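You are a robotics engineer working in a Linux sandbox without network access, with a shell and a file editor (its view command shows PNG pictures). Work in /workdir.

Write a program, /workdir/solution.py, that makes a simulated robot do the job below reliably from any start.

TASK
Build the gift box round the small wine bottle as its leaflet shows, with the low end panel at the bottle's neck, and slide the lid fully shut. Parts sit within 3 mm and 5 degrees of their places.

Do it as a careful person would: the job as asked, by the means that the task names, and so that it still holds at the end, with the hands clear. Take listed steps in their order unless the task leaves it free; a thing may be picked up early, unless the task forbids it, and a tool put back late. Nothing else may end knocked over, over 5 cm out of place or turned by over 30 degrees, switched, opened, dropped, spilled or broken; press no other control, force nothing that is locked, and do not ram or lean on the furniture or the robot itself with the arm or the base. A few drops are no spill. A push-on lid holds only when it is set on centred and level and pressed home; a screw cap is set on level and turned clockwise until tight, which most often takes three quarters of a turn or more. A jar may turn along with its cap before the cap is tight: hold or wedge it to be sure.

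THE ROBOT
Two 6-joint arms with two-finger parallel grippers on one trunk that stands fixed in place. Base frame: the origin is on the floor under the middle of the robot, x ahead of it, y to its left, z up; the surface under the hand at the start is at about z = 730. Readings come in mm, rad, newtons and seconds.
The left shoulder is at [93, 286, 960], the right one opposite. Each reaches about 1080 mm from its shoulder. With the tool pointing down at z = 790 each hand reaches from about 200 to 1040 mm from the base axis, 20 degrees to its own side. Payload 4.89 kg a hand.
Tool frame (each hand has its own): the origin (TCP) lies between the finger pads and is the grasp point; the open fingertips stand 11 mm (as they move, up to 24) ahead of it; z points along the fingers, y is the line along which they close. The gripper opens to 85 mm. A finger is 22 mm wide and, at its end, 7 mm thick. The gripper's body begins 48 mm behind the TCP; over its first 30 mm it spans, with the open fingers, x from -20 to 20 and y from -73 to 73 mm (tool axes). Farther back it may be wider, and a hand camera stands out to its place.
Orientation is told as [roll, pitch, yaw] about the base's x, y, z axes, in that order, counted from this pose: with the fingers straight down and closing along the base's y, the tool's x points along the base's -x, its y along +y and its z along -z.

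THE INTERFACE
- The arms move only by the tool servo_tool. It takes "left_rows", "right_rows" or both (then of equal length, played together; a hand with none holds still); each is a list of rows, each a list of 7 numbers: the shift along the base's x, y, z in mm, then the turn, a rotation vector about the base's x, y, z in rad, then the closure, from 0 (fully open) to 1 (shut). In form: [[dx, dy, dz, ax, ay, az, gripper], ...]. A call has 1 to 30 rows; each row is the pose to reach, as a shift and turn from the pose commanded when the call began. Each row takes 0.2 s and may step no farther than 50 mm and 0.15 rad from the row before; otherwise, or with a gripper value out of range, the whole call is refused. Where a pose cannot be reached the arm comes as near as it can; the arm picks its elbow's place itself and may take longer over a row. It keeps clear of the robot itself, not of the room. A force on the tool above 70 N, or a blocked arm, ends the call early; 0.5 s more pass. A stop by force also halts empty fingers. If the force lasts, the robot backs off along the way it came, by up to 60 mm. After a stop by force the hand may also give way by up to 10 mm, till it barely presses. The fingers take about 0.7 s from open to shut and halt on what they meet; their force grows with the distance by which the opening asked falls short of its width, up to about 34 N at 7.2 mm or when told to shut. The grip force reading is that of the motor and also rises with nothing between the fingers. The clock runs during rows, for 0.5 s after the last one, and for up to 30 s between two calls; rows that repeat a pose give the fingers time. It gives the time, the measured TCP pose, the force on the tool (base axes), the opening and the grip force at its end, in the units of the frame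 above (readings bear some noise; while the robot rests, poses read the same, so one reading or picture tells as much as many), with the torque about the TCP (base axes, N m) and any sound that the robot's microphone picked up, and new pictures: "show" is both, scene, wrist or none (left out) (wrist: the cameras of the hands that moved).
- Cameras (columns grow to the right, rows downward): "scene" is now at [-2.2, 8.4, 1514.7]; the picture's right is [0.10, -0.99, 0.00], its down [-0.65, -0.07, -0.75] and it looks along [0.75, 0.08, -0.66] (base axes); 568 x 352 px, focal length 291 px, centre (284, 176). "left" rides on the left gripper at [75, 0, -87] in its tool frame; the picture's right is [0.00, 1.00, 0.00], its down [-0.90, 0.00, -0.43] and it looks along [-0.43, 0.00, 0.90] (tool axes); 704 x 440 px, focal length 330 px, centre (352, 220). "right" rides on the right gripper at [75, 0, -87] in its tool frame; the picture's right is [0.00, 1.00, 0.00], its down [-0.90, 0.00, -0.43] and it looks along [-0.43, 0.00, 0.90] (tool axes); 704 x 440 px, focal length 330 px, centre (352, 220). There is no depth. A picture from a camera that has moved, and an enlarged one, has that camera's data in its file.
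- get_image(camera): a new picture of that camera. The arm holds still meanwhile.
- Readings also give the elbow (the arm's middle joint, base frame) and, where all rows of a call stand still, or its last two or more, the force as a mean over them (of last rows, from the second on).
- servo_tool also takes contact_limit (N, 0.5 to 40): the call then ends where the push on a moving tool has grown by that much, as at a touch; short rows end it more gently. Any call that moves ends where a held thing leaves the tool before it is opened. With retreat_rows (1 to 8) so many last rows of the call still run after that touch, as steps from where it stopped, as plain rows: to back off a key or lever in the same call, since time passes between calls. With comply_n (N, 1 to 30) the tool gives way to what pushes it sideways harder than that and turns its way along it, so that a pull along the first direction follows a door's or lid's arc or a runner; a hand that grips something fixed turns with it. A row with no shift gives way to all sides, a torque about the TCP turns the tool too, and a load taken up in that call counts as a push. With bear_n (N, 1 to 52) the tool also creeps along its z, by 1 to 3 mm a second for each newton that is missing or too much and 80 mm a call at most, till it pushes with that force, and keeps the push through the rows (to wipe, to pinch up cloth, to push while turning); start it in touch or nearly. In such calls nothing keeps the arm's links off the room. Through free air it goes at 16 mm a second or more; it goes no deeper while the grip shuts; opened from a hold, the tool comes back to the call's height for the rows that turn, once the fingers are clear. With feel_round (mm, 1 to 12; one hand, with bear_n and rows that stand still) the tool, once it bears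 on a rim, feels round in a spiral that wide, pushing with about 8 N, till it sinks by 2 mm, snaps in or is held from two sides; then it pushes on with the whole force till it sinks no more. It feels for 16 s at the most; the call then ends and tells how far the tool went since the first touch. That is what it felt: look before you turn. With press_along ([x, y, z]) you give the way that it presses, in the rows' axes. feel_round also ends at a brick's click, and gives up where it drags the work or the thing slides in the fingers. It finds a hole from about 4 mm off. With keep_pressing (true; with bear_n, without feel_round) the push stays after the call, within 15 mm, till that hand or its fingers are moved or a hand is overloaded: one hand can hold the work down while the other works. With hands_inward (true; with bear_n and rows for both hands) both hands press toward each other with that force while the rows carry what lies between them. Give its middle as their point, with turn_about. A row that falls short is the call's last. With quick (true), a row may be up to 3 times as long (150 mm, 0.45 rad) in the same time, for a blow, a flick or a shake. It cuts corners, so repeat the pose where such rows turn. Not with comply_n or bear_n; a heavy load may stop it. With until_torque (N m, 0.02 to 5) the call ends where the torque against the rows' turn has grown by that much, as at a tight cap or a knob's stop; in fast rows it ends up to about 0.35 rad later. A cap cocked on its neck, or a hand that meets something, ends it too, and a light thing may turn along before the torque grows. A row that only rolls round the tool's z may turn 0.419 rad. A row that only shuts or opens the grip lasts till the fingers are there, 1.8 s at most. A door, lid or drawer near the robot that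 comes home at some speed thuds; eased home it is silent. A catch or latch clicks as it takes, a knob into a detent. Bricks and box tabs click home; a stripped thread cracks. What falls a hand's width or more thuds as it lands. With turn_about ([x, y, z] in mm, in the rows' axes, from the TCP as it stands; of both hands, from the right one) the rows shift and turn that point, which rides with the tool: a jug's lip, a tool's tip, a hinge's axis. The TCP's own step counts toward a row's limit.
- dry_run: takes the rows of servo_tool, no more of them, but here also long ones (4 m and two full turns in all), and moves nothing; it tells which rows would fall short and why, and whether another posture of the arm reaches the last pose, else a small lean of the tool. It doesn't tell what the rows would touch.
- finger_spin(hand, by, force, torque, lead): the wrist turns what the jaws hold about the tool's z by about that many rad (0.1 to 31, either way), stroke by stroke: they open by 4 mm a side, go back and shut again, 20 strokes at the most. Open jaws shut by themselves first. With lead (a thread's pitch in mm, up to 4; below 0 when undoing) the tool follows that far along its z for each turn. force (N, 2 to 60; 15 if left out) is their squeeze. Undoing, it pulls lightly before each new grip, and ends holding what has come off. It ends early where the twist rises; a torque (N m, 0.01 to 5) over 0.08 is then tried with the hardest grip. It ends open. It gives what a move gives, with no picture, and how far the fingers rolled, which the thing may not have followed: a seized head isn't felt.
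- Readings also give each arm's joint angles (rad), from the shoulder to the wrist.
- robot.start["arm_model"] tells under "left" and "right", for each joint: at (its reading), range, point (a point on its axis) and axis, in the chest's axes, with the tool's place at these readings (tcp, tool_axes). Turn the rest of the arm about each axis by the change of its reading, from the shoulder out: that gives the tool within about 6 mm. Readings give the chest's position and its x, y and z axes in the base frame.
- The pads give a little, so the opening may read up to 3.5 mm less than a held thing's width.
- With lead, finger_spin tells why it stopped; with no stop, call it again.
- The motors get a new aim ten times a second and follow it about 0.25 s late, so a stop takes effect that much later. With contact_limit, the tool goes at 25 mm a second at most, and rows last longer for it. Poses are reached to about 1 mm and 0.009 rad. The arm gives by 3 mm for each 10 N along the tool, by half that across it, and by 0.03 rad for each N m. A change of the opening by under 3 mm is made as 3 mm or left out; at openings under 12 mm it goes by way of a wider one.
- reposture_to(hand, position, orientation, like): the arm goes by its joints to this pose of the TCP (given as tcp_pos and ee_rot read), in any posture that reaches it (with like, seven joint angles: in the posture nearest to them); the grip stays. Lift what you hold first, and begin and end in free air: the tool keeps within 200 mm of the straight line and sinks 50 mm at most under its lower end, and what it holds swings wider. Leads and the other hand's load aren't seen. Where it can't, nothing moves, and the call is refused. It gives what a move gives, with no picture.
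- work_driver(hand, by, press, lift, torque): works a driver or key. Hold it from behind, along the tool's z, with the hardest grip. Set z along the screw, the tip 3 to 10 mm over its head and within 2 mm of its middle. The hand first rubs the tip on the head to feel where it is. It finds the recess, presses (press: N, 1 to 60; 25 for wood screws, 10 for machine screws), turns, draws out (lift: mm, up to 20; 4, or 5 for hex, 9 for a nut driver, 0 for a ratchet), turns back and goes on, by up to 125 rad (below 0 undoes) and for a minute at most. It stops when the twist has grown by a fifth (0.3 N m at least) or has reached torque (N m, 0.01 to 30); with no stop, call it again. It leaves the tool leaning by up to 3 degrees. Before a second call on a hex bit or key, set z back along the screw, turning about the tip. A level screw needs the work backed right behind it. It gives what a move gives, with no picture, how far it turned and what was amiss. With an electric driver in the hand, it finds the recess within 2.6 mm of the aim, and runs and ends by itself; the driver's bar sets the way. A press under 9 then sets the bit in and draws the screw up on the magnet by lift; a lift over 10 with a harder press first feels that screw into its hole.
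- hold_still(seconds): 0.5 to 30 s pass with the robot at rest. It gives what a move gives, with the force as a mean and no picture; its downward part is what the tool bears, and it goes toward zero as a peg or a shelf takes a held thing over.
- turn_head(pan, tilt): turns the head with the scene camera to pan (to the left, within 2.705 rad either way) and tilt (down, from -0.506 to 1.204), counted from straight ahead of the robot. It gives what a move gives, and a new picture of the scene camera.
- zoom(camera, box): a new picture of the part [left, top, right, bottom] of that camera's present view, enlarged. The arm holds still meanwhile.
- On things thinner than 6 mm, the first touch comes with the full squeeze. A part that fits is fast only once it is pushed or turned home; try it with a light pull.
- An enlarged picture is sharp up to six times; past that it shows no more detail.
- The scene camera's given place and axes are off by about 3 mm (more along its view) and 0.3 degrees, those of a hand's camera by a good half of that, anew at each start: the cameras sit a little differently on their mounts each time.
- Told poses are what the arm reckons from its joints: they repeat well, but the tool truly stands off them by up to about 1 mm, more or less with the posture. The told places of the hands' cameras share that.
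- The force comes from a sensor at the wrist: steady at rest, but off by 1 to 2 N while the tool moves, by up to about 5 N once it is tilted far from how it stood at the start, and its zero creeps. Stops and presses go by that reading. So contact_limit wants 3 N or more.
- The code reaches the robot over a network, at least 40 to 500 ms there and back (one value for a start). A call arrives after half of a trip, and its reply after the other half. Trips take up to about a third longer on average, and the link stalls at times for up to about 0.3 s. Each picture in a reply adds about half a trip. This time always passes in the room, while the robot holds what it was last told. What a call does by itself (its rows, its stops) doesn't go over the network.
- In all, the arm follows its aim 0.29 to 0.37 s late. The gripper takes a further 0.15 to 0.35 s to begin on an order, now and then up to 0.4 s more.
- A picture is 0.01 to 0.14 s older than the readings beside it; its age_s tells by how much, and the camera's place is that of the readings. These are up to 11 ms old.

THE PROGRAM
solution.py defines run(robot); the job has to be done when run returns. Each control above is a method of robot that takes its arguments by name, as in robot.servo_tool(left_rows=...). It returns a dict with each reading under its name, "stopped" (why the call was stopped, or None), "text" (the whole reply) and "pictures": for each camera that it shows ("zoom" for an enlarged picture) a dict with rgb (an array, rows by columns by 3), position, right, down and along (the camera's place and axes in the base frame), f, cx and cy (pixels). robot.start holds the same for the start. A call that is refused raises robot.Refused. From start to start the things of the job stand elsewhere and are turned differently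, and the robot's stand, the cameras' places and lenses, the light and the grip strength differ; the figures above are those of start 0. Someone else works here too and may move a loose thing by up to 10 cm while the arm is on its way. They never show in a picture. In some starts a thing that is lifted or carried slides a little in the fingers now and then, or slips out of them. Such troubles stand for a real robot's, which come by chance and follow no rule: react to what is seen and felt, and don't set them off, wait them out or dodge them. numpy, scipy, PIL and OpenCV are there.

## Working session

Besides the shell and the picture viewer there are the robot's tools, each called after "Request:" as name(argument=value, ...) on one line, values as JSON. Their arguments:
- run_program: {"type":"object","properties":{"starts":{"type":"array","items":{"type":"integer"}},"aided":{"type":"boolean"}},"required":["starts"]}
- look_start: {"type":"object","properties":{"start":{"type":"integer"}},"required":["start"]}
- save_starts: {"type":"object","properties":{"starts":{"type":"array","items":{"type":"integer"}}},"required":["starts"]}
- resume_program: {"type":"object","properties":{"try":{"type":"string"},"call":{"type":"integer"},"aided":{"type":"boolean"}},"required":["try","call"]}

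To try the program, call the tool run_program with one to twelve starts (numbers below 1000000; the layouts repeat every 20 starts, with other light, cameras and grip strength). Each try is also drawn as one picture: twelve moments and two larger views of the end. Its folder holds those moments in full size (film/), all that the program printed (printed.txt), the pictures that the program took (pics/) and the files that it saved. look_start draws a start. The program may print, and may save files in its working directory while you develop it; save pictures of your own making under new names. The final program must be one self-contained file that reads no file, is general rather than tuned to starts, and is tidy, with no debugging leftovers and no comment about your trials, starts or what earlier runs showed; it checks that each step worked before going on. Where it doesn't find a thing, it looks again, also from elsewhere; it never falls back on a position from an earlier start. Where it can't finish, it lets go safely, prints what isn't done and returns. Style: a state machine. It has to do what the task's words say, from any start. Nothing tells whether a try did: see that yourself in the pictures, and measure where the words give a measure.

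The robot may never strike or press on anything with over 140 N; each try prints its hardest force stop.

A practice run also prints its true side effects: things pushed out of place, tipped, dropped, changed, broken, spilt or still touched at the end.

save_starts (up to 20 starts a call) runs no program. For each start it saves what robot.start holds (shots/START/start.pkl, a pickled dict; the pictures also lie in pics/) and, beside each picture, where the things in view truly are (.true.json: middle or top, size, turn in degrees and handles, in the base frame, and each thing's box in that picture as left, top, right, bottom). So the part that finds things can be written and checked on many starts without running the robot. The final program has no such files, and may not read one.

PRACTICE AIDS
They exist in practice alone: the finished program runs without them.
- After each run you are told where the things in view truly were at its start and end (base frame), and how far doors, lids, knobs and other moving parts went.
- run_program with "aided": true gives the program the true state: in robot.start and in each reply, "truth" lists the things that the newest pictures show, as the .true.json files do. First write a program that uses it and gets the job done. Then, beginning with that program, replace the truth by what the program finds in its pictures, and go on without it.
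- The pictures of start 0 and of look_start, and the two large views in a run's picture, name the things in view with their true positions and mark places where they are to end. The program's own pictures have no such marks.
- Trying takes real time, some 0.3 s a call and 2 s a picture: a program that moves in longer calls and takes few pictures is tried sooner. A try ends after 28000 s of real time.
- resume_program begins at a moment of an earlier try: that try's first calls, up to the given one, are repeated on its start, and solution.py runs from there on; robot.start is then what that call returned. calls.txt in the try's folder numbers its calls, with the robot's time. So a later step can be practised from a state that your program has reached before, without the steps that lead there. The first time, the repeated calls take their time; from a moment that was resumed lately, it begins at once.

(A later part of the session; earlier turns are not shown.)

Request:
run_program(starts=[95000,95002,95003,95005,95006,95007,95009,95010,95012,95013,95015,95018], aided=false)

```text
start 95000: the program ran to its end; ended at 742 s after 405 calls; force stops 0; side effects: none; picture: runs/059_start95000/film.png
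truly, at the start (base frame, mm): grooved walnut corner post middle [705.0, -95.0, 790.0], turned 0.0 degrees; grooved walnut corner post middle [705.0, -145.0, 790.0], turned -90.0 degrees; grooved walnut corner post middle [705.0, -195.0, 790.0], turned -90.0 degrees; grooved walnut corner post middle [705.0, -245.0, 790.0], turned -180.0 degrees; railed side panel middle [836.0, 420.0, 785.0], turned -90.0 degrees; railed side panel middle [891.0, 420.0, 785.0], turned -90.0 degrees; tall end panel middle [775.0, 356.0, 785.0], turned -90.0 degrees; low end panel middle [775.0, 484.0, 779.0], turned -90.0 degrees; bottle neck cradle middle [720.0, 356.0, 766.0], turned -90.0 degrees; small wine bottle middle [927.0, -319.0, 840.0], turned -20.0 degrees; small sliding lid middle [815.0, -166.0, 769.0], turned -90.0 degrees; mortised gift box floor middle [835.0, 120.0, 749.0], turned -90.0 degrees
truly, at the end (base frame, mm): grooved walnut corner post middle [887.0, 228.0, 790.0], turned -180.0 degrees; grooved walnut corner post middle [887.0, 12.0, 790.0], turned 90.0 degrees; grooved walnut corner post middle [783.0, 228.0, 790.0], turned -90.0 degrees; grooved walnut corner post middle [783.0, 12.0, 790.0], turned 0.0 degrees; railed side panel middle [882.0, 120.0, 794.0], turned 90.0 degrees; railed side panel middle [788.0, 120.0, 794.0], turned -90.0 degrees; tall end panel middle [835.0, 228.0, 794.0], turned 0.0 degrees; low end panel middle [835.0, 12.0, 788.0], turned -180.0 degrees; bottle neck cradle middle [835.0, 48.0, 767.0], turned 0.0 degrees; small wine bottle middle [835.0, 119.0, 788.0], turned -180.0 degrees; small sliding lid middle [835.0, 114.0, 831.0], turned -90.0 degrees
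Setback: the corner post sticks 6 mm before its seat
Setback: the corner post sticks 7 mm before its seat
Setback: the corner post sticks 6 mm before its seat
Setback: the corner post sticks 6 mm before its seat
The gift box is built and its lid is shut.

start 95002: the program ran to its end; ended at 639 s after 352 calls; force stops 0; side effects: none; picture: runs/059_start95002/film.png
truly, at the start (base frame, mm): grooved walnut corner post middle [555.0, -145.0, 790.0], turned 0.0 degrees; grooved walnut corner post middle [555.0, -195.0, 790.0], turned -90.0 degrees; grooved walnut corner post middle [555.0, -245.0, 790.0], turned -90.0 degrees; grooved walnut corner post middle [555.0, -295.0, 790.0], turned -180.0 degrees; railed side panel middle [686.0, 370.0, 785.0], turned -90.0 degrees; railed side panel middle [741.0, 370.0, 785.0], turned -90.0 degrees; tall end panel middle [625.0, 306.0, 785.0], turned -90.0 degrees; low end panel middle [625.0, 434.0, 779.0], turned -90.0 degrees; bottle neck cradle middle [570.0, 306.0, 766.0], turned -90.0 degrees; bottle foot cradle middle [538.0, 462.0, 756.0], turned -80.0 degrees; small wine bottle middle [711.0, -505.0, 756.0], turned -177.0 degrees; small sliding lid middle [665.0, -216.0, 769.0], turned -90.0 degrees; mortised gift box floor middle [685.0, 70.0, 749.0], turned -90.0 degrees; gift box leaflet middle [939.0, 295.0, 863.0], turned -90.0 degrees; teal kit board middle [670.0, 70.0, 748.0], turned -90.0 degrees
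truly, at the end (base frame, mm): grooved walnut corner post middle [737.0, 178.0, 790.0], turned -180.0 degrees; grooved walnut corner post middle [737.0, -38.0, 790.0], turned 90.0 degrees; grooved walnut corner post middle [633.0, 178.0, 790.0], turned -90.0 degrees; grooved walnut corner post middle [633.0, -38.0, 790.0], turned 0.0 degrees; railed side panel middle [732.0, 71.0, 794.0], turned 90.0 degrees; railed side panel middle [638.0, 70.0, 794.0], turned -90.0 degrees; tall end panel middle [685.0, 178.0, 794.0], turned 0.0 degrees; low end panel middle [685.0, -38.0, 788.0], turned -180.0 degrees; bottle neck cradle middle [685.0, -2.0, 767.0], turned 180.0 degrees; bottle foot cradle middle [685.0, 130.0, 762.0], turned 180.0 degrees; small wine bottle middle [685.0, 69.0, 788.0], turned 179.0 degrees; small sliding lid middle [685.0, 65.0, 831.0], turned -90.0 degrees
The gift box is built and its lid is shut.

start 95003: the program ran to its end; ended at 729 s after 360 calls; force stops 0; side effects: none; picture: runs/059_start95003/film.png
truly, at the start (base frame, mm): grooved walnut corner post middle [605.0, -95.0, 790.0], turned 0.0 degrees; grooved walnut corner post middle [605.0, -145.0, 790.0], turned -90.0 degrees; grooved walnut corner post middle [605.0, -195.0, 790.0], turned -90.0 degrees; grooved walnut corner post middle [605.0, -245.0, 790.0], turned -180.0 degrees; railed side panel middle [736.0, 420.0, 785.0], turned -90.0 degrees; railed side panel middle [791.0, 420.0, 785.0], turned -90.0 degrees; tall end panel middle [675.0, 356.0, 785.0], turned -90.0 degrees; low end panel middle [675.0, 484.0, 779.0], turned -90.0 degrees; bottle neck cradle middle [620.0, 356.0, 766.0], turned -90.0 degrees; bottle foot cradle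 middle [568.0, 161.0, 756.0], turned -30.0 degrees; small wine bottle middle [804.0, -204.0, 840.0], turned -6.0 degrees; small sliding lid middle [715.0, -166.0, 769.0], turned -90.0 degrees; teal kit board middle [720.0, 120.0, 748.0], turned -90.0 degrees; ice pail leaflet middle [989.0, -105.0, 863.0], turned -90.0 degrees; gift box leaflet middle [989.0, 345.0, 863.0], turned -90.0 degrees; mortised gift box floor middle [735.0, 120.0, 749.0], turned -90.0 degrees
truly, at the end (base frame, mm): grooved walnut corner post middle [787.0, 228.0, 790.0], turned -180.0 degrees; grooved walnut corner post middle [787.0, 12.0, 790.0], turned 90.0 degrees; grooved walnut corner post middle [683.0, 228.0, 790.0], turned -90.0 degrees; grooved walnut corner post middle [684.0, 12.0, 790.0], turned 0.0 degrees; railed side panel middle [782.0, 121.0, 794.0], turned 90.0 degrees; railed side panel middle [688.0, 120.0, 794.0], turned -90.0 degrees; tall end panel middle [735.0, 228.0, 794.0], turned 0.0 degrees; low end panel middle [736.0, 12.0, 788.0], turned -180.0 degrees; bottle neck cradle middle [736.0, 48.0, 767.0], turned 0.0 degrees; bottle foot cradle middle [735.0, 180.0, 762.0], turned -180.0 degrees; small wine bottle middle [735.0, 121.0, 788.0], turned -180.0 degrees; small sliding lid middle [736.0, 114.0, 831.0], turned -90.0 degrees
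The gift box is built and its lid is shut.

start 95005: the program ran to its end; ended at 751 s after 390 calls; force stops 0; side effects: none; picture: runs/059_start95005/film.png
truly, at the start (base frame, mm): grooved walnut corner post middle [555.0, -195.0, 790.0], turned 0.0 degrees; grooved walnut corner post middle [555.0, -245.0, 790.0], turned -90.0 degrees; grooved walnut corner post middle [555.0, -295.0, 790.0], turned -90.0 degrees; grooved walnut corner post middle [555.0, -345.0, 790.0], turned -180.0 degrees; railed side panel middle [686.0, 320.0, 785.0], turned -90.0 degrees; railed side panel middle [741.0, 320.0, 785.0], turned -90.0 degrees; tall end panel middle [625.0, 256.0, 785.0], turned -90.0 degrees; low end panel middle [625.0, 384.0, 779.0], turned -90.0 degrees; bottle neck cradle middle [570.0, 256.0, 766.0], turned -90.0 degrees; bottle foot cradle middle [495.0, 433.0, 734.0], turned 78.0 degrees; small wine bottle middle [682.0, -549.0, 756.0], turned 0.0 degrees; small sliding lid middle [665.0, -266.0, 769.0], turned -90.0 degrees; teal kit board middle [670.0, 20.0, 748.0], turned -90.0 degrees; mortised gift box floor middle [685.0, 20.0, 749.0], turned -90.0 degrees; ice pail leaflet middle [939.0, -205.0, 863.0], turned -90.0 degrees; gift box leaflet middle [939.0, 245.0, 863.0], turned -90.0 degrees
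truly, at the end (base frame, mm): grooved walnut corner post middle [736.0, 129.0, 790.0], turned -180.0 degrees; grooved walnut corner post middle [737.0, -87.0, 790.0], turned 90.0 degrees; grooved walnut corner post middle [632.0, 128.0, 790.0], turned -90.0 degrees; grooved walnut corner post middle [633.0, -88.0, 790.0], turned 0.0 degrees; railed side panel middle [732.0, 21.0, 794.0], turned 90.0 degrees; railed side panel middle [638.0, 21.0, 794.0], turned -90.0 degrees; tall end panel middle [685.0, 129.0, 794.0], turned 0.0 degrees; low end panel middle [686.0, -88.0, 788.0], turned 0.0 degrees; bottle neck cradle middle [685.0, -51.0, 767.0], turned -180.0 degrees; bottle foot cradle middle [685.0, 80.0, 762.0], turned 0.0 degrees; small wine bottle middle [685.0, 20.0, 788.0], turned 0.0 degrees; small sliding lid middle [685.0, 15.0, 831.0], turned -90.0 degrees
Setback: the corner post sticks 6 mm before its seat
Setback: the corner post sticks 6 mm before its seat
The gift box is built and its lid is shut.

start 95006: the program ran to its end; ended at 856 s after 375 calls; force stops 0; side effects: none; picture: runs/059_start95006/film.png
truly, at the start (base frame, mm): grooved walnut corner post middle [655.0, -295.0, 790.0], turned 0.0 degrees; grooved walnut corner post middle [655.0, -345.0, 790.0], turned -90.0 degrees; grooved walnut corner post middle [655.0, -395.0, 790.0], turned -90.0 degrees; grooved walnut corner post middle [655.0, -445.0, 790.0], turned -180.0 degrees; railed side panel middle [786.0, 220.0, 785.0], turned -90.0 degrees; railed side panel middle [841.0, 220.0, 785.0], turned -90.0 degrees; tall end panel middle [725.0, 156.0, 785.0], turned -90.0 degrees; low end panel middle [725.0, 284.0, 779.0], turned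 -90.0 degrees; bottle neck cradle middle [670.0, 156.0, 766.0], turned -90.0 degrees; bottle foot cradle middle [622.0, 377.0, 734.0], turned 19.0 degrees; small wine bottle middle [877.0, -497.0, 840.0], turned -54.0 degrees; small sliding lid middle [765.0, -366.0, 769.0], turned -90.0 degrees; teal kit board middle [770.0, -80.0, 748.0], turned -90.0 degrees; mortised gift box floor middle [785.0, -80.0, 749.0], turned -90.0 degrees
truly, at the end (base frame, mm): grooved walnut corner post middle [837.0, 29.0, 790.0], turned -180.0 degrees; grooved walnut corner post middle [837.0, -188.0, 790.0], turned 90.0 degrees; grooved walnut corner post middle [733.0, 28.0, 790.0], turned -90.0 degrees; grooved walnut corner post middle [733.0, -188.0, 790.0], turned 1.0 degrees; railed side panel middle [832.0, -79.0, 794.0], turned 90.0 degrees; railed side panel middle [738.0, -80.0, 794.0], turned -90.0 degrees; tall end panel middle [785.0, 29.0, 794.0], turned 0.0 degrees; low end panel middle [786.0, -188.0, 788.0], turned -180.0 degrees; small wine bottle middle [785.0, -80.0, 788.0], turned -179.0 degrees; small sliding lid middle [785.0, -85.0, 831.0], turned -90.0 degrees
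Setback: the corner post sticks 6 mm before its seat
The gift box is built and its lid is shut.

start 95007: the program ran to its end; ended at 680 s after 358 calls; force stops 0; side effects: none; picture: runs/059_start95007/film.png
truly, at the start (base frame, mm): grooved walnut corner post middle [755.0, -145.0, 790.0], turned 0.0 degrees; grooved walnut corner post middle [755.0, -195.0, 790.0], turned -90.0 degrees; grooved walnut corner post middle [755.0, -245.0, 790.0], turned -90.0 degrees; grooved walnut corner post middle [755.0, -295.0, 790.0], turned -180.0 degrees; railed side panel middle [886.0, 370.0, 785.0], turned -90.0 degrees; railed side panel middle [941.0, 370.0, 785.0], turned -90.0 degrees; tall end panel middle [825.0, 306.0, 785.0], turned -90.0 degrees; low end panel middle [825.0, 434.0, 779.0], turned -90.0 degrees; bottle neck cradle middle [770.0, 306.0, 766.0], turned -90.0 degrees; small wine bottle middle [993.0, -322.0, 840.0], turned -164.0 degrees; small sliding lid middle [865.0, -216.0, 769.0], turned -90.0 degrees
truly, at the end (base frame, mm): grooved walnut corner post middle [936.0, -37.0, 790.0], turned 90.0 degrees; grooved walnut corner post middle [937.0, 179.0, 790.0], turned 180.0 degrees; grooved walnut corner post middle [833.0, 179.0, 790.0], turned -90.0 degrees; grooved walnut corner post middle [833.0, -37.0, 790.0], turned 0.0 degrees; railed side panel middle [932.0, 71.0, 794.0], turned 90.0 degrees; railed side panel middle [838.0, 71.0, 794.0], turned -90.0 degrees; tall end panel middle [885.0, 179.0, 794.0], turned 0.0 degrees; low end panel middle [884.0, -37.0, 788.0], turned 180.0 degrees; small wine bottle middle [885.0, 71.0, 788.0], turned 180.0 degrees; small sliding lid middle [885.0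, 66.0, 831.0], turned -90.0 degrees
The gift box is built and its lid is shut.

start 95009: the program ran to its end; ended at 752 s after 354 calls; force stops 0; side effects: none; picture: runs/059_start95009/film.png
truly, at the start (base frame, mm): grooved walnut corner post middle [655.0, -195.0, 790.0], turned 0.0 degrees; grooved walnut corner post middle [655.0, -245.0, 790.0], turned -90.0 degrees; grooved walnut corner post middle [655.0, -295.0, 790.0], turned -90.0 degrees; grooved walnut corner post middle [655.0, -345.0, 790.0], turned -180.0 degrees; railed side panel middle [786.0, 320.0, 785.0], turned -90.0 degrees; railed side panel middle [841.0, 320.0, 785.0], turned -90.0 degrees; tall end panel middle [725.0, 256.0, 785.0], turned -90.0 degrees; low end panel middle [725.0, 384.0, 779.0], turned -90.0 degrees; bottle neck cradle middle [670.0, 256.0, 766.0], turned -90.0 degrees; bottle foot cradle middle [642.0, 177.0, 756.0], turned -40.0 degrees; small wine bottle middle [866.0, -411.0, 840.0], turned 67.0 degrees; small sliding lid middle [765.0, -266.0, 769.0], turned -90.0 degrees; teal kit board middle [770.0, 20.0, 748.0], turned -90.0 degrees; mortised gift box floor middle [785.0, 20.0, 749.0], turned -90.0 degrees; gift box leaflet middle [1039.0, 245.0, 863.0], turned -90.0 degrees
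truly, at the end (base frame, mm): grooved walnut corner post middle [837.0, 128.0, 790.0], turned 180.0 degrees; grooved walnut corner post middle [837.0, -88.0, 790.0], turned 90.0 degrees; grooved walnut corner post middle [733.0, 128.0, 790.0], turned -90.0 degrees; grooved walnut corner post middle [733.0, -88.0, 790.0], turned 0.0 degrees; railed side panel middle [832.0, 20.0, 794.0], turned 90.0 degrees; railed side panel middle [738.0, 20.0, 794.0], turned -90.0 degrees; tall end panel middle [784.0, 128.0, 794.0], turned 0.0 degrees; low end panel middle [784.0, -88.0, 788.0], turned -180.0 degrees; bottle neck cradle middle [785.0, -52.0, 767.0], turned -180.0 degrees; small wine bottle middle [785.0, 20.0, 788.0], turned 0.0 degrees; small sliding lid middle [785.0, 15.0, 831.0], turned -90.0 degrees
The gift box is built and its lid is shut.

start 95010: the program ran to its end; ended at 744 s after 391 calls; force stops 0; side effects: none; picture: runs/059_start95010/film.png
truly, at the start (base frame, mm): grooved walnut corner post middle [755.0, -195.0, 790.0], turned 0.0 degrees; grooved walnut corner post middle [755.0, -245.0, 790.0], turned -90.0 degrees; grooved walnut corner post middle [755.0, -295.0, 790.0], turned -90.0 degrees; grooved walnut corner post middle [755.0, -345.0, 790.0], turned -180.0 degrees; railed side panel middle [886.0, 320.0, 785.0], turned -90.0 degrees; railed side panel middle [941.0, 320.0, 785.0], turned -90.0 degrees; tall end panel middle [825.0, 256.0, 785.0], turned -90.0 degrees; low end panel middle [825.0, 384.0, 779.0], turned -90.0 degrees; bottle neck cradle middle [770.0, 256.0, 766.0], turned -90.0 degrees; bottle foot cradle middle [736.0, 369.0, 756.0], turned 103.0 degrees; small wine bottle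 middle [980.0, -318.0, 840.0], turned -179.0 degrees; small sliding lid middle [865.0, -266.0, 769.0], turned -90.0 degrees; mortised gift box floor middle [885.0, 20.0, 749.0], turned -90.0 degrees
truly, at the end (base frame, mm): grooved walnut corner post middle [937.0, -88.0, 790.0], turned 91.0 degrees; grooved walnut corner post middle [937.0, 128.0, 790.0], turned -180.0 degrees; grooved walnut corner post middle [833.0, 128.0, 790.0], turned -89.0 degrees; grooved walnut corner post middle [833.0, -88.0, 790.0], turned 0.0 degrees; railed side panel middle [932.0, 21.0, 794.0], turned 90.0 degrees; railed side panel middle [838.0, 20.0, 794.0], turned -90.0 degrees; tall end panel middle [884.0, 128.0, 794.0], turned 0.0 degrees; low end panel middle [885.0, -88.0, 788.0], turned -179.0 degrees; small wine bottle middle [885.0, 21.0, 788.0], turned -180.0 degrees; small sliding lid middle [885.0, 14.0, 831.0], turned -90.0 degrees
Setback: the corner post sticks 6 mm before its seat
Setback: the corner post sticks 6 mm before its seat
Setback: the corner post sticks 6 mm before its seat
The gift box is built and its lid is shut.

start 95012: the program ran to its end; ended at 773 s after 377 calls; force stops 0; side effects: none; picture: runs/059_start95012/film.png
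truly, at the start (base frame, mm): grooved walnut corner post middle [705.0, -145.0, 790.0], turned 0.0 degrees; grooved walnut corner post middle [705.0, -195.0, 790.0], turned -90.0 degrees; grooved walnut corner post middle [705.0, -245.0, 790.0], turned -90.0 degrees; grooved walnut corner post middle [705.0, -295.0, 790.0], turned -180.0 degrees; railed side panel middle [836.0, 370.0, 785.0], turned -90.0 degrees; railed side panel middle [891.0, 370.0, 785.0], turned -90.0 degrees; tall end panel middle [775.0, 306.0, 785.0], turned -90.0 degrees; low end panel middle [775.0, 434.0, 779.0], turned -90.0 degrees; bottle neck cradle middle [720.0, 306.0, 766.0], turned -90.0 degrees; bottle foot cradle middle [687.0, 450.0, 756.0], turned -80.0 degrees; small wine bottle middle [941.0, -294.0, 840.0], turned 45.0 degrees; small sliding lid middle [815.0, -216.0, 769.0], turned -90.0 degrees; mortised gift box floor middle [835.0, 70.0, 749.0], turned -90.0 degrees; ice pail leaflet middle [1089.0, -155.0, 863.0], turned -90.0 degrees; teal kit board middle [820.0, 70.0, 748.0], turned -90.0 degrees
truly, at the end (base frame, mm): grooved walnut corner post middle [887.0, 178.0, 790.0], turned -180.0 degrees; grooved walnut corner post middle [888.0, -38.0, 790.0], turned 90.0 degrees; grooved walnut corner post middle [783.0, 177.0, 790.0], turned -89.0 degrees; grooved walnut corner post middle [784.0, -39.0, 790.0], turned 0.0 degrees; railed side panel middle [882.0, 70.0, 794.0], turned 90.0 degrees; railed side panel middle [789.0, 69.0, 794.0], turned -90.0 degrees; tall end panel middle [835.0, 177.0, 794.0], turned 0.0 degrees; low end panel middle [836.0, -38.0, 788.0], turned -180.0 degrees; bottle neck cradle middle [836.0, -2.0, 767.0], turned -180.0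 degrees; small wine bottle middle [836.0, 69.0, 788.0], turned -180.0 degrees; small sliding lid middle [836.0, 64.0, 831.0], turned -90.0 degrees
Setback: the corner post sticks 5 mm before its seat
Setback: the corner post sticks 6 mm before its seat
The gift box is built and its lid is shut.

start 95013: the program ran to its end; ended at 696 s after 355 calls; force stops 0; side effects: none; picture: runs/059_start95013/film.png
truly, at the start (base frame, mm): grooved walnut corner post middle [555.0, -245.0, 790.0], turned 0.0 degrees; grooved walnut corner post middle [555.0, -295.0, 790.0], turned -90.0 degrees; grooved walnut corner post middle [555.0, -345.0, 790.0], turned -90.0 degrees; grooved walnut corner post middle [555.0, -395.0, 790.0], turned -180.0 degrees; railed side panel middle [686.0, 270.0, 785.0], turned -90.0 degrees; railed side panel middle [741.0, 270.0, 785.0], turned -90.0 degrees; tall end panel middle [625.0, 206.0, 785.0], turned -90.0 degrees; low end panel middle [625.0, 334.0, 779.0], turned -90.0 degrees; bottle neck cradle middle [570.0, 206.0, 766.0], turned -90.0 degrees; bottle foot cradle middle [532.0, 102.0, 756.0], turned 36.0 degrees; small wine bottle middle [776.0, -595.0, 756.0], turned 179.0 degrees; small sliding lid middle [665.0, -316.0, 769.0], turned -90.0 degrees; teal kit board middle [670.0, -30.0, 748.0], turned -90.0 degrees; mortised gift box floor middle [685.0, -30.0, 749.0], turned -90.0 degrees; ice pail leaflet middle [939.0, -255.0, 863.0], turned -90.0 degrees; gift box leaflet middle [939.0, 195.0, 863.0], turned -90.0 degrees
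truly, at the end (base frame, mm): grooved walnut corner post middle [737.0, 78.0, 790.0], turned 180.0 degrees; grooved walnut corner post middle [737.0, -138.0, 790.0], turned 90.0 degrees; grooved walnut corner post middle [633.0, 78.0, 790.0], turned -90.0 degrees; grooved walnut corner post middle [633.0, -138.0, 790.0], turned 0.0 degrees; railed side panel middle [732.0, -30.0, 794.0], turned 90.0 degrees; railed side panel middle [638.0, -30.0, 794.0], turned -90.0 degrees; tall end panel middle [685.0, 78.0, 794.0], turned 0.0 degrees; low end panel middle [685.0, -138.0, 788.0], turned 0.0 degrees; bottle neck cradle middle [685.0, -102.0, 767.0], turned 180.0 degrees; bottle foot cradle middle [686.0, 30.0, 762.0], turned 0.0 degrees; small wine bottle middle [685.0, -30.0, 788.0], turned 180.0 degrees; small sliding lid middle [686.0, -35.0, 831.0], turned -90.0 degrees
The gift box is built and its lid is shut.

start 95015: the program ran to its end; ended at 789 s after 376 calls; force stops 0; side effects: none; picture: runs/059_start95015/film.png
truly, at the start (base frame, mm): grooved walnut corner post middle [555.0, -245.0, 790.0], turned 0.0 degrees; grooved walnut corner post middle [555.0, -295.0, 790.0], turned -90.0 degrees; grooved walnut corner post middle [555.0, -345.0, 790.0], turned -90.0 degrees; grooved walnut corner post middle [555.0, -395.0, 790.0], turned -180.0 degrees; railed side panel middle [686.0, 270.0, 785.0], turned -90.0 degrees; railed side panel middle [741.0, 270.0, 785.0], turned -90.0 degrees; tall end panel middle [625.0, 206.0, 785.0], turned -90.0 degrees; low end panel middle [625.0, 334.0, 779.0], turned -90.0 degrees; bottle neck cradle middle [570.0, 206.0, 766.0], turned -90.0 degrees; bottle foot cradle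 middle [793.0, 262.0, 756.0], turned -73.0 degrees; small wine bottle middle [754.0, -378.0, 840.0], turned 95.0 degrees; small sliding lid middle [665.0, -316.0, 769.0], turned -90.0 degrees; gift box leaflet middle [939.0, 195.0, 863.0], turned -90.0 degrees; teal kit board middle [670.0, -30.0, 748.0], turned -90.0 degrees; mortised gift box floor middle [685.0, -30.0, 749.0], turned -90.0 degrees; ice pail leaflet middle [939.0, -255.0, 863.0], turned -90.0 degrees
truly, at the end (base frame, mm): grooved walnut corner post middle [737.0, 78.0, 790.0], turned 180.0 degrees; grooved walnut corner post middle [736.0, -138.0, 790.0], turned 90.0 degrees; grooved walnut corner post middle [633.0, 79.0, 790.0], turned -90.0 degrees; grooved walnut corner post middle [632.0, -138.0, 790.0], turned 0.0 degrees; railed side panel middle [731.0, -29.0, 794.0], turned 90.0 degrees; railed side panel middle [638.0, -29.0, 794.0], turned -90.0 degrees; tall end panel middle [685.0, 78.0, 794.0], turned 0.0 degrees; low end panel middle [684.0, -138.0, 788.0], turned 0.0 degrees; bottle neck cradle middle [684.0, -102.0, 767.0], turned 180.0 degrees; bottle foot cradle middle [685.0, 31.0, 762.0], turned 180.0 degrees; small wine bottle middle [685.0, -29.0, 788.0], turned 0.0 degrees; small sliding lid middle [684.0, -35.0, 831.0], turned -90.0 degrees
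Setback: the corner post sticks 6 mm before its seat
The gift box is built and its lid is shut.

start 95018: the program ran to its end; ended at 687 s after 367 calls; force stops 0; side effects: none; picture: runs/059_start95018/film.png
truly, at the start (base frame, mm): grooved walnut corner post middle [655.0, -295.0, 790.0], turned 0.0 degrees; grooved walnut corner post middle [655.0, -345.0, 790.0], turned -90.0 degrees; grooved walnut corner post middle [655.0, -395.0, 790.0], turned -90.0 degrees; grooved walnut corner post middle [655.0, -445.0, 790.0], turned -180.0 degrees; railed side panel middle [786.0, 220.0, 785.0], turned -90.0 degrees; railed side panel middle [841.0, 220.0, 785.0], turned -90.0 degrees; tall end panel middle [725.0, 156.0, 785.0], turned -90.0 degrees; low end panel middle [725.0, 284.0, 779.0], turned -90.0 degrees; bottle neck cradle middle [670.0, 156.0, 766.0], turned -90.0 degrees; bottle foot cradle middle [594.0, 94.0, 734.0], turned 80.0 degrees; small wine bottle middle [823.0, -657.0, 756.0], turned 179.0 degrees; small sliding lid middle [765.0, -366.0, 769.0], turned -90.0 degrees; teal kit board middle [770.0, -80.0, 748.0], turned -90.0 degrees; mortised gift box floor middle [785.0, -80.0, 749.0], turned -90.0 degrees
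truly, at the end (base frame, mm): grooved walnut corner post middle [837.0, 28.0, 790.0], turned 180.0 degrees; grooved walnut corner post middle [837.0, -188.0, 790.0], turned 90.0 degrees; grooved walnut corner post middle [733.0, 28.0, 790.0], turned -90.0 degrees; grooved walnut corner post middle [733.0, -188.0, 790.0], turned 0.0 degrees; railed side panel middle [832.0, -79.0, 794.0], turned 90.0 degrees; railed side panel middle [738.0, -79.0, 794.0], turned -90.0 degrees; tall end panel middle [785.0, 28.0, 794.0], turned 0.0 degrees; low end panel middle [785.0, -188.0, 788.0], turned -180.0 degrees; small wine bottle middle [785.0, -80.0, 788.0], turned 180.0 degrees; small sliding lid middle [785.0, -85.0, 831.0], turned -90.0 degrees
The gift box is built and its lid is shut.
```

```bash
cd /workdir && cmp solution.py dev/final_059.py && echo same && python3 -m py_compile solution.py && wc -l solution.py && ls runs | tail -14 && ls runs/059_start95003
```

```text
same
2258 solution.py
058_start93016
058_start93017
059_start95000
059_start95002
059_start95003
059_start95005
059_start95006
059_start95007
059_start95009
059_start95010
059_start95012
059_start95013
059_start95015
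059_start95018
calls.txt
film
film.png
pics
printed.txt
solution.py
```

View /workdir/runs/059_start95003/film.png

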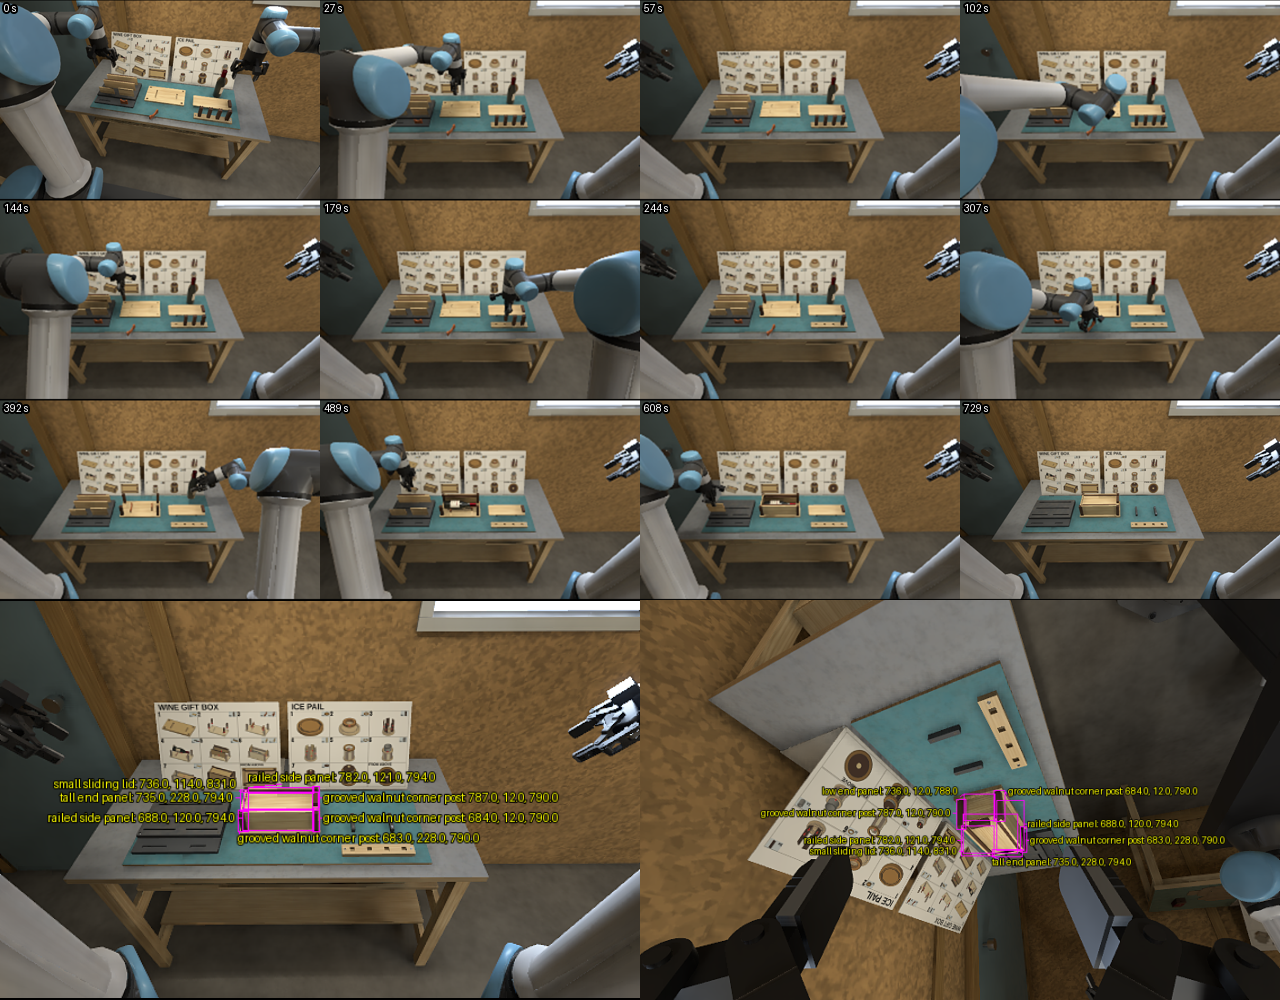

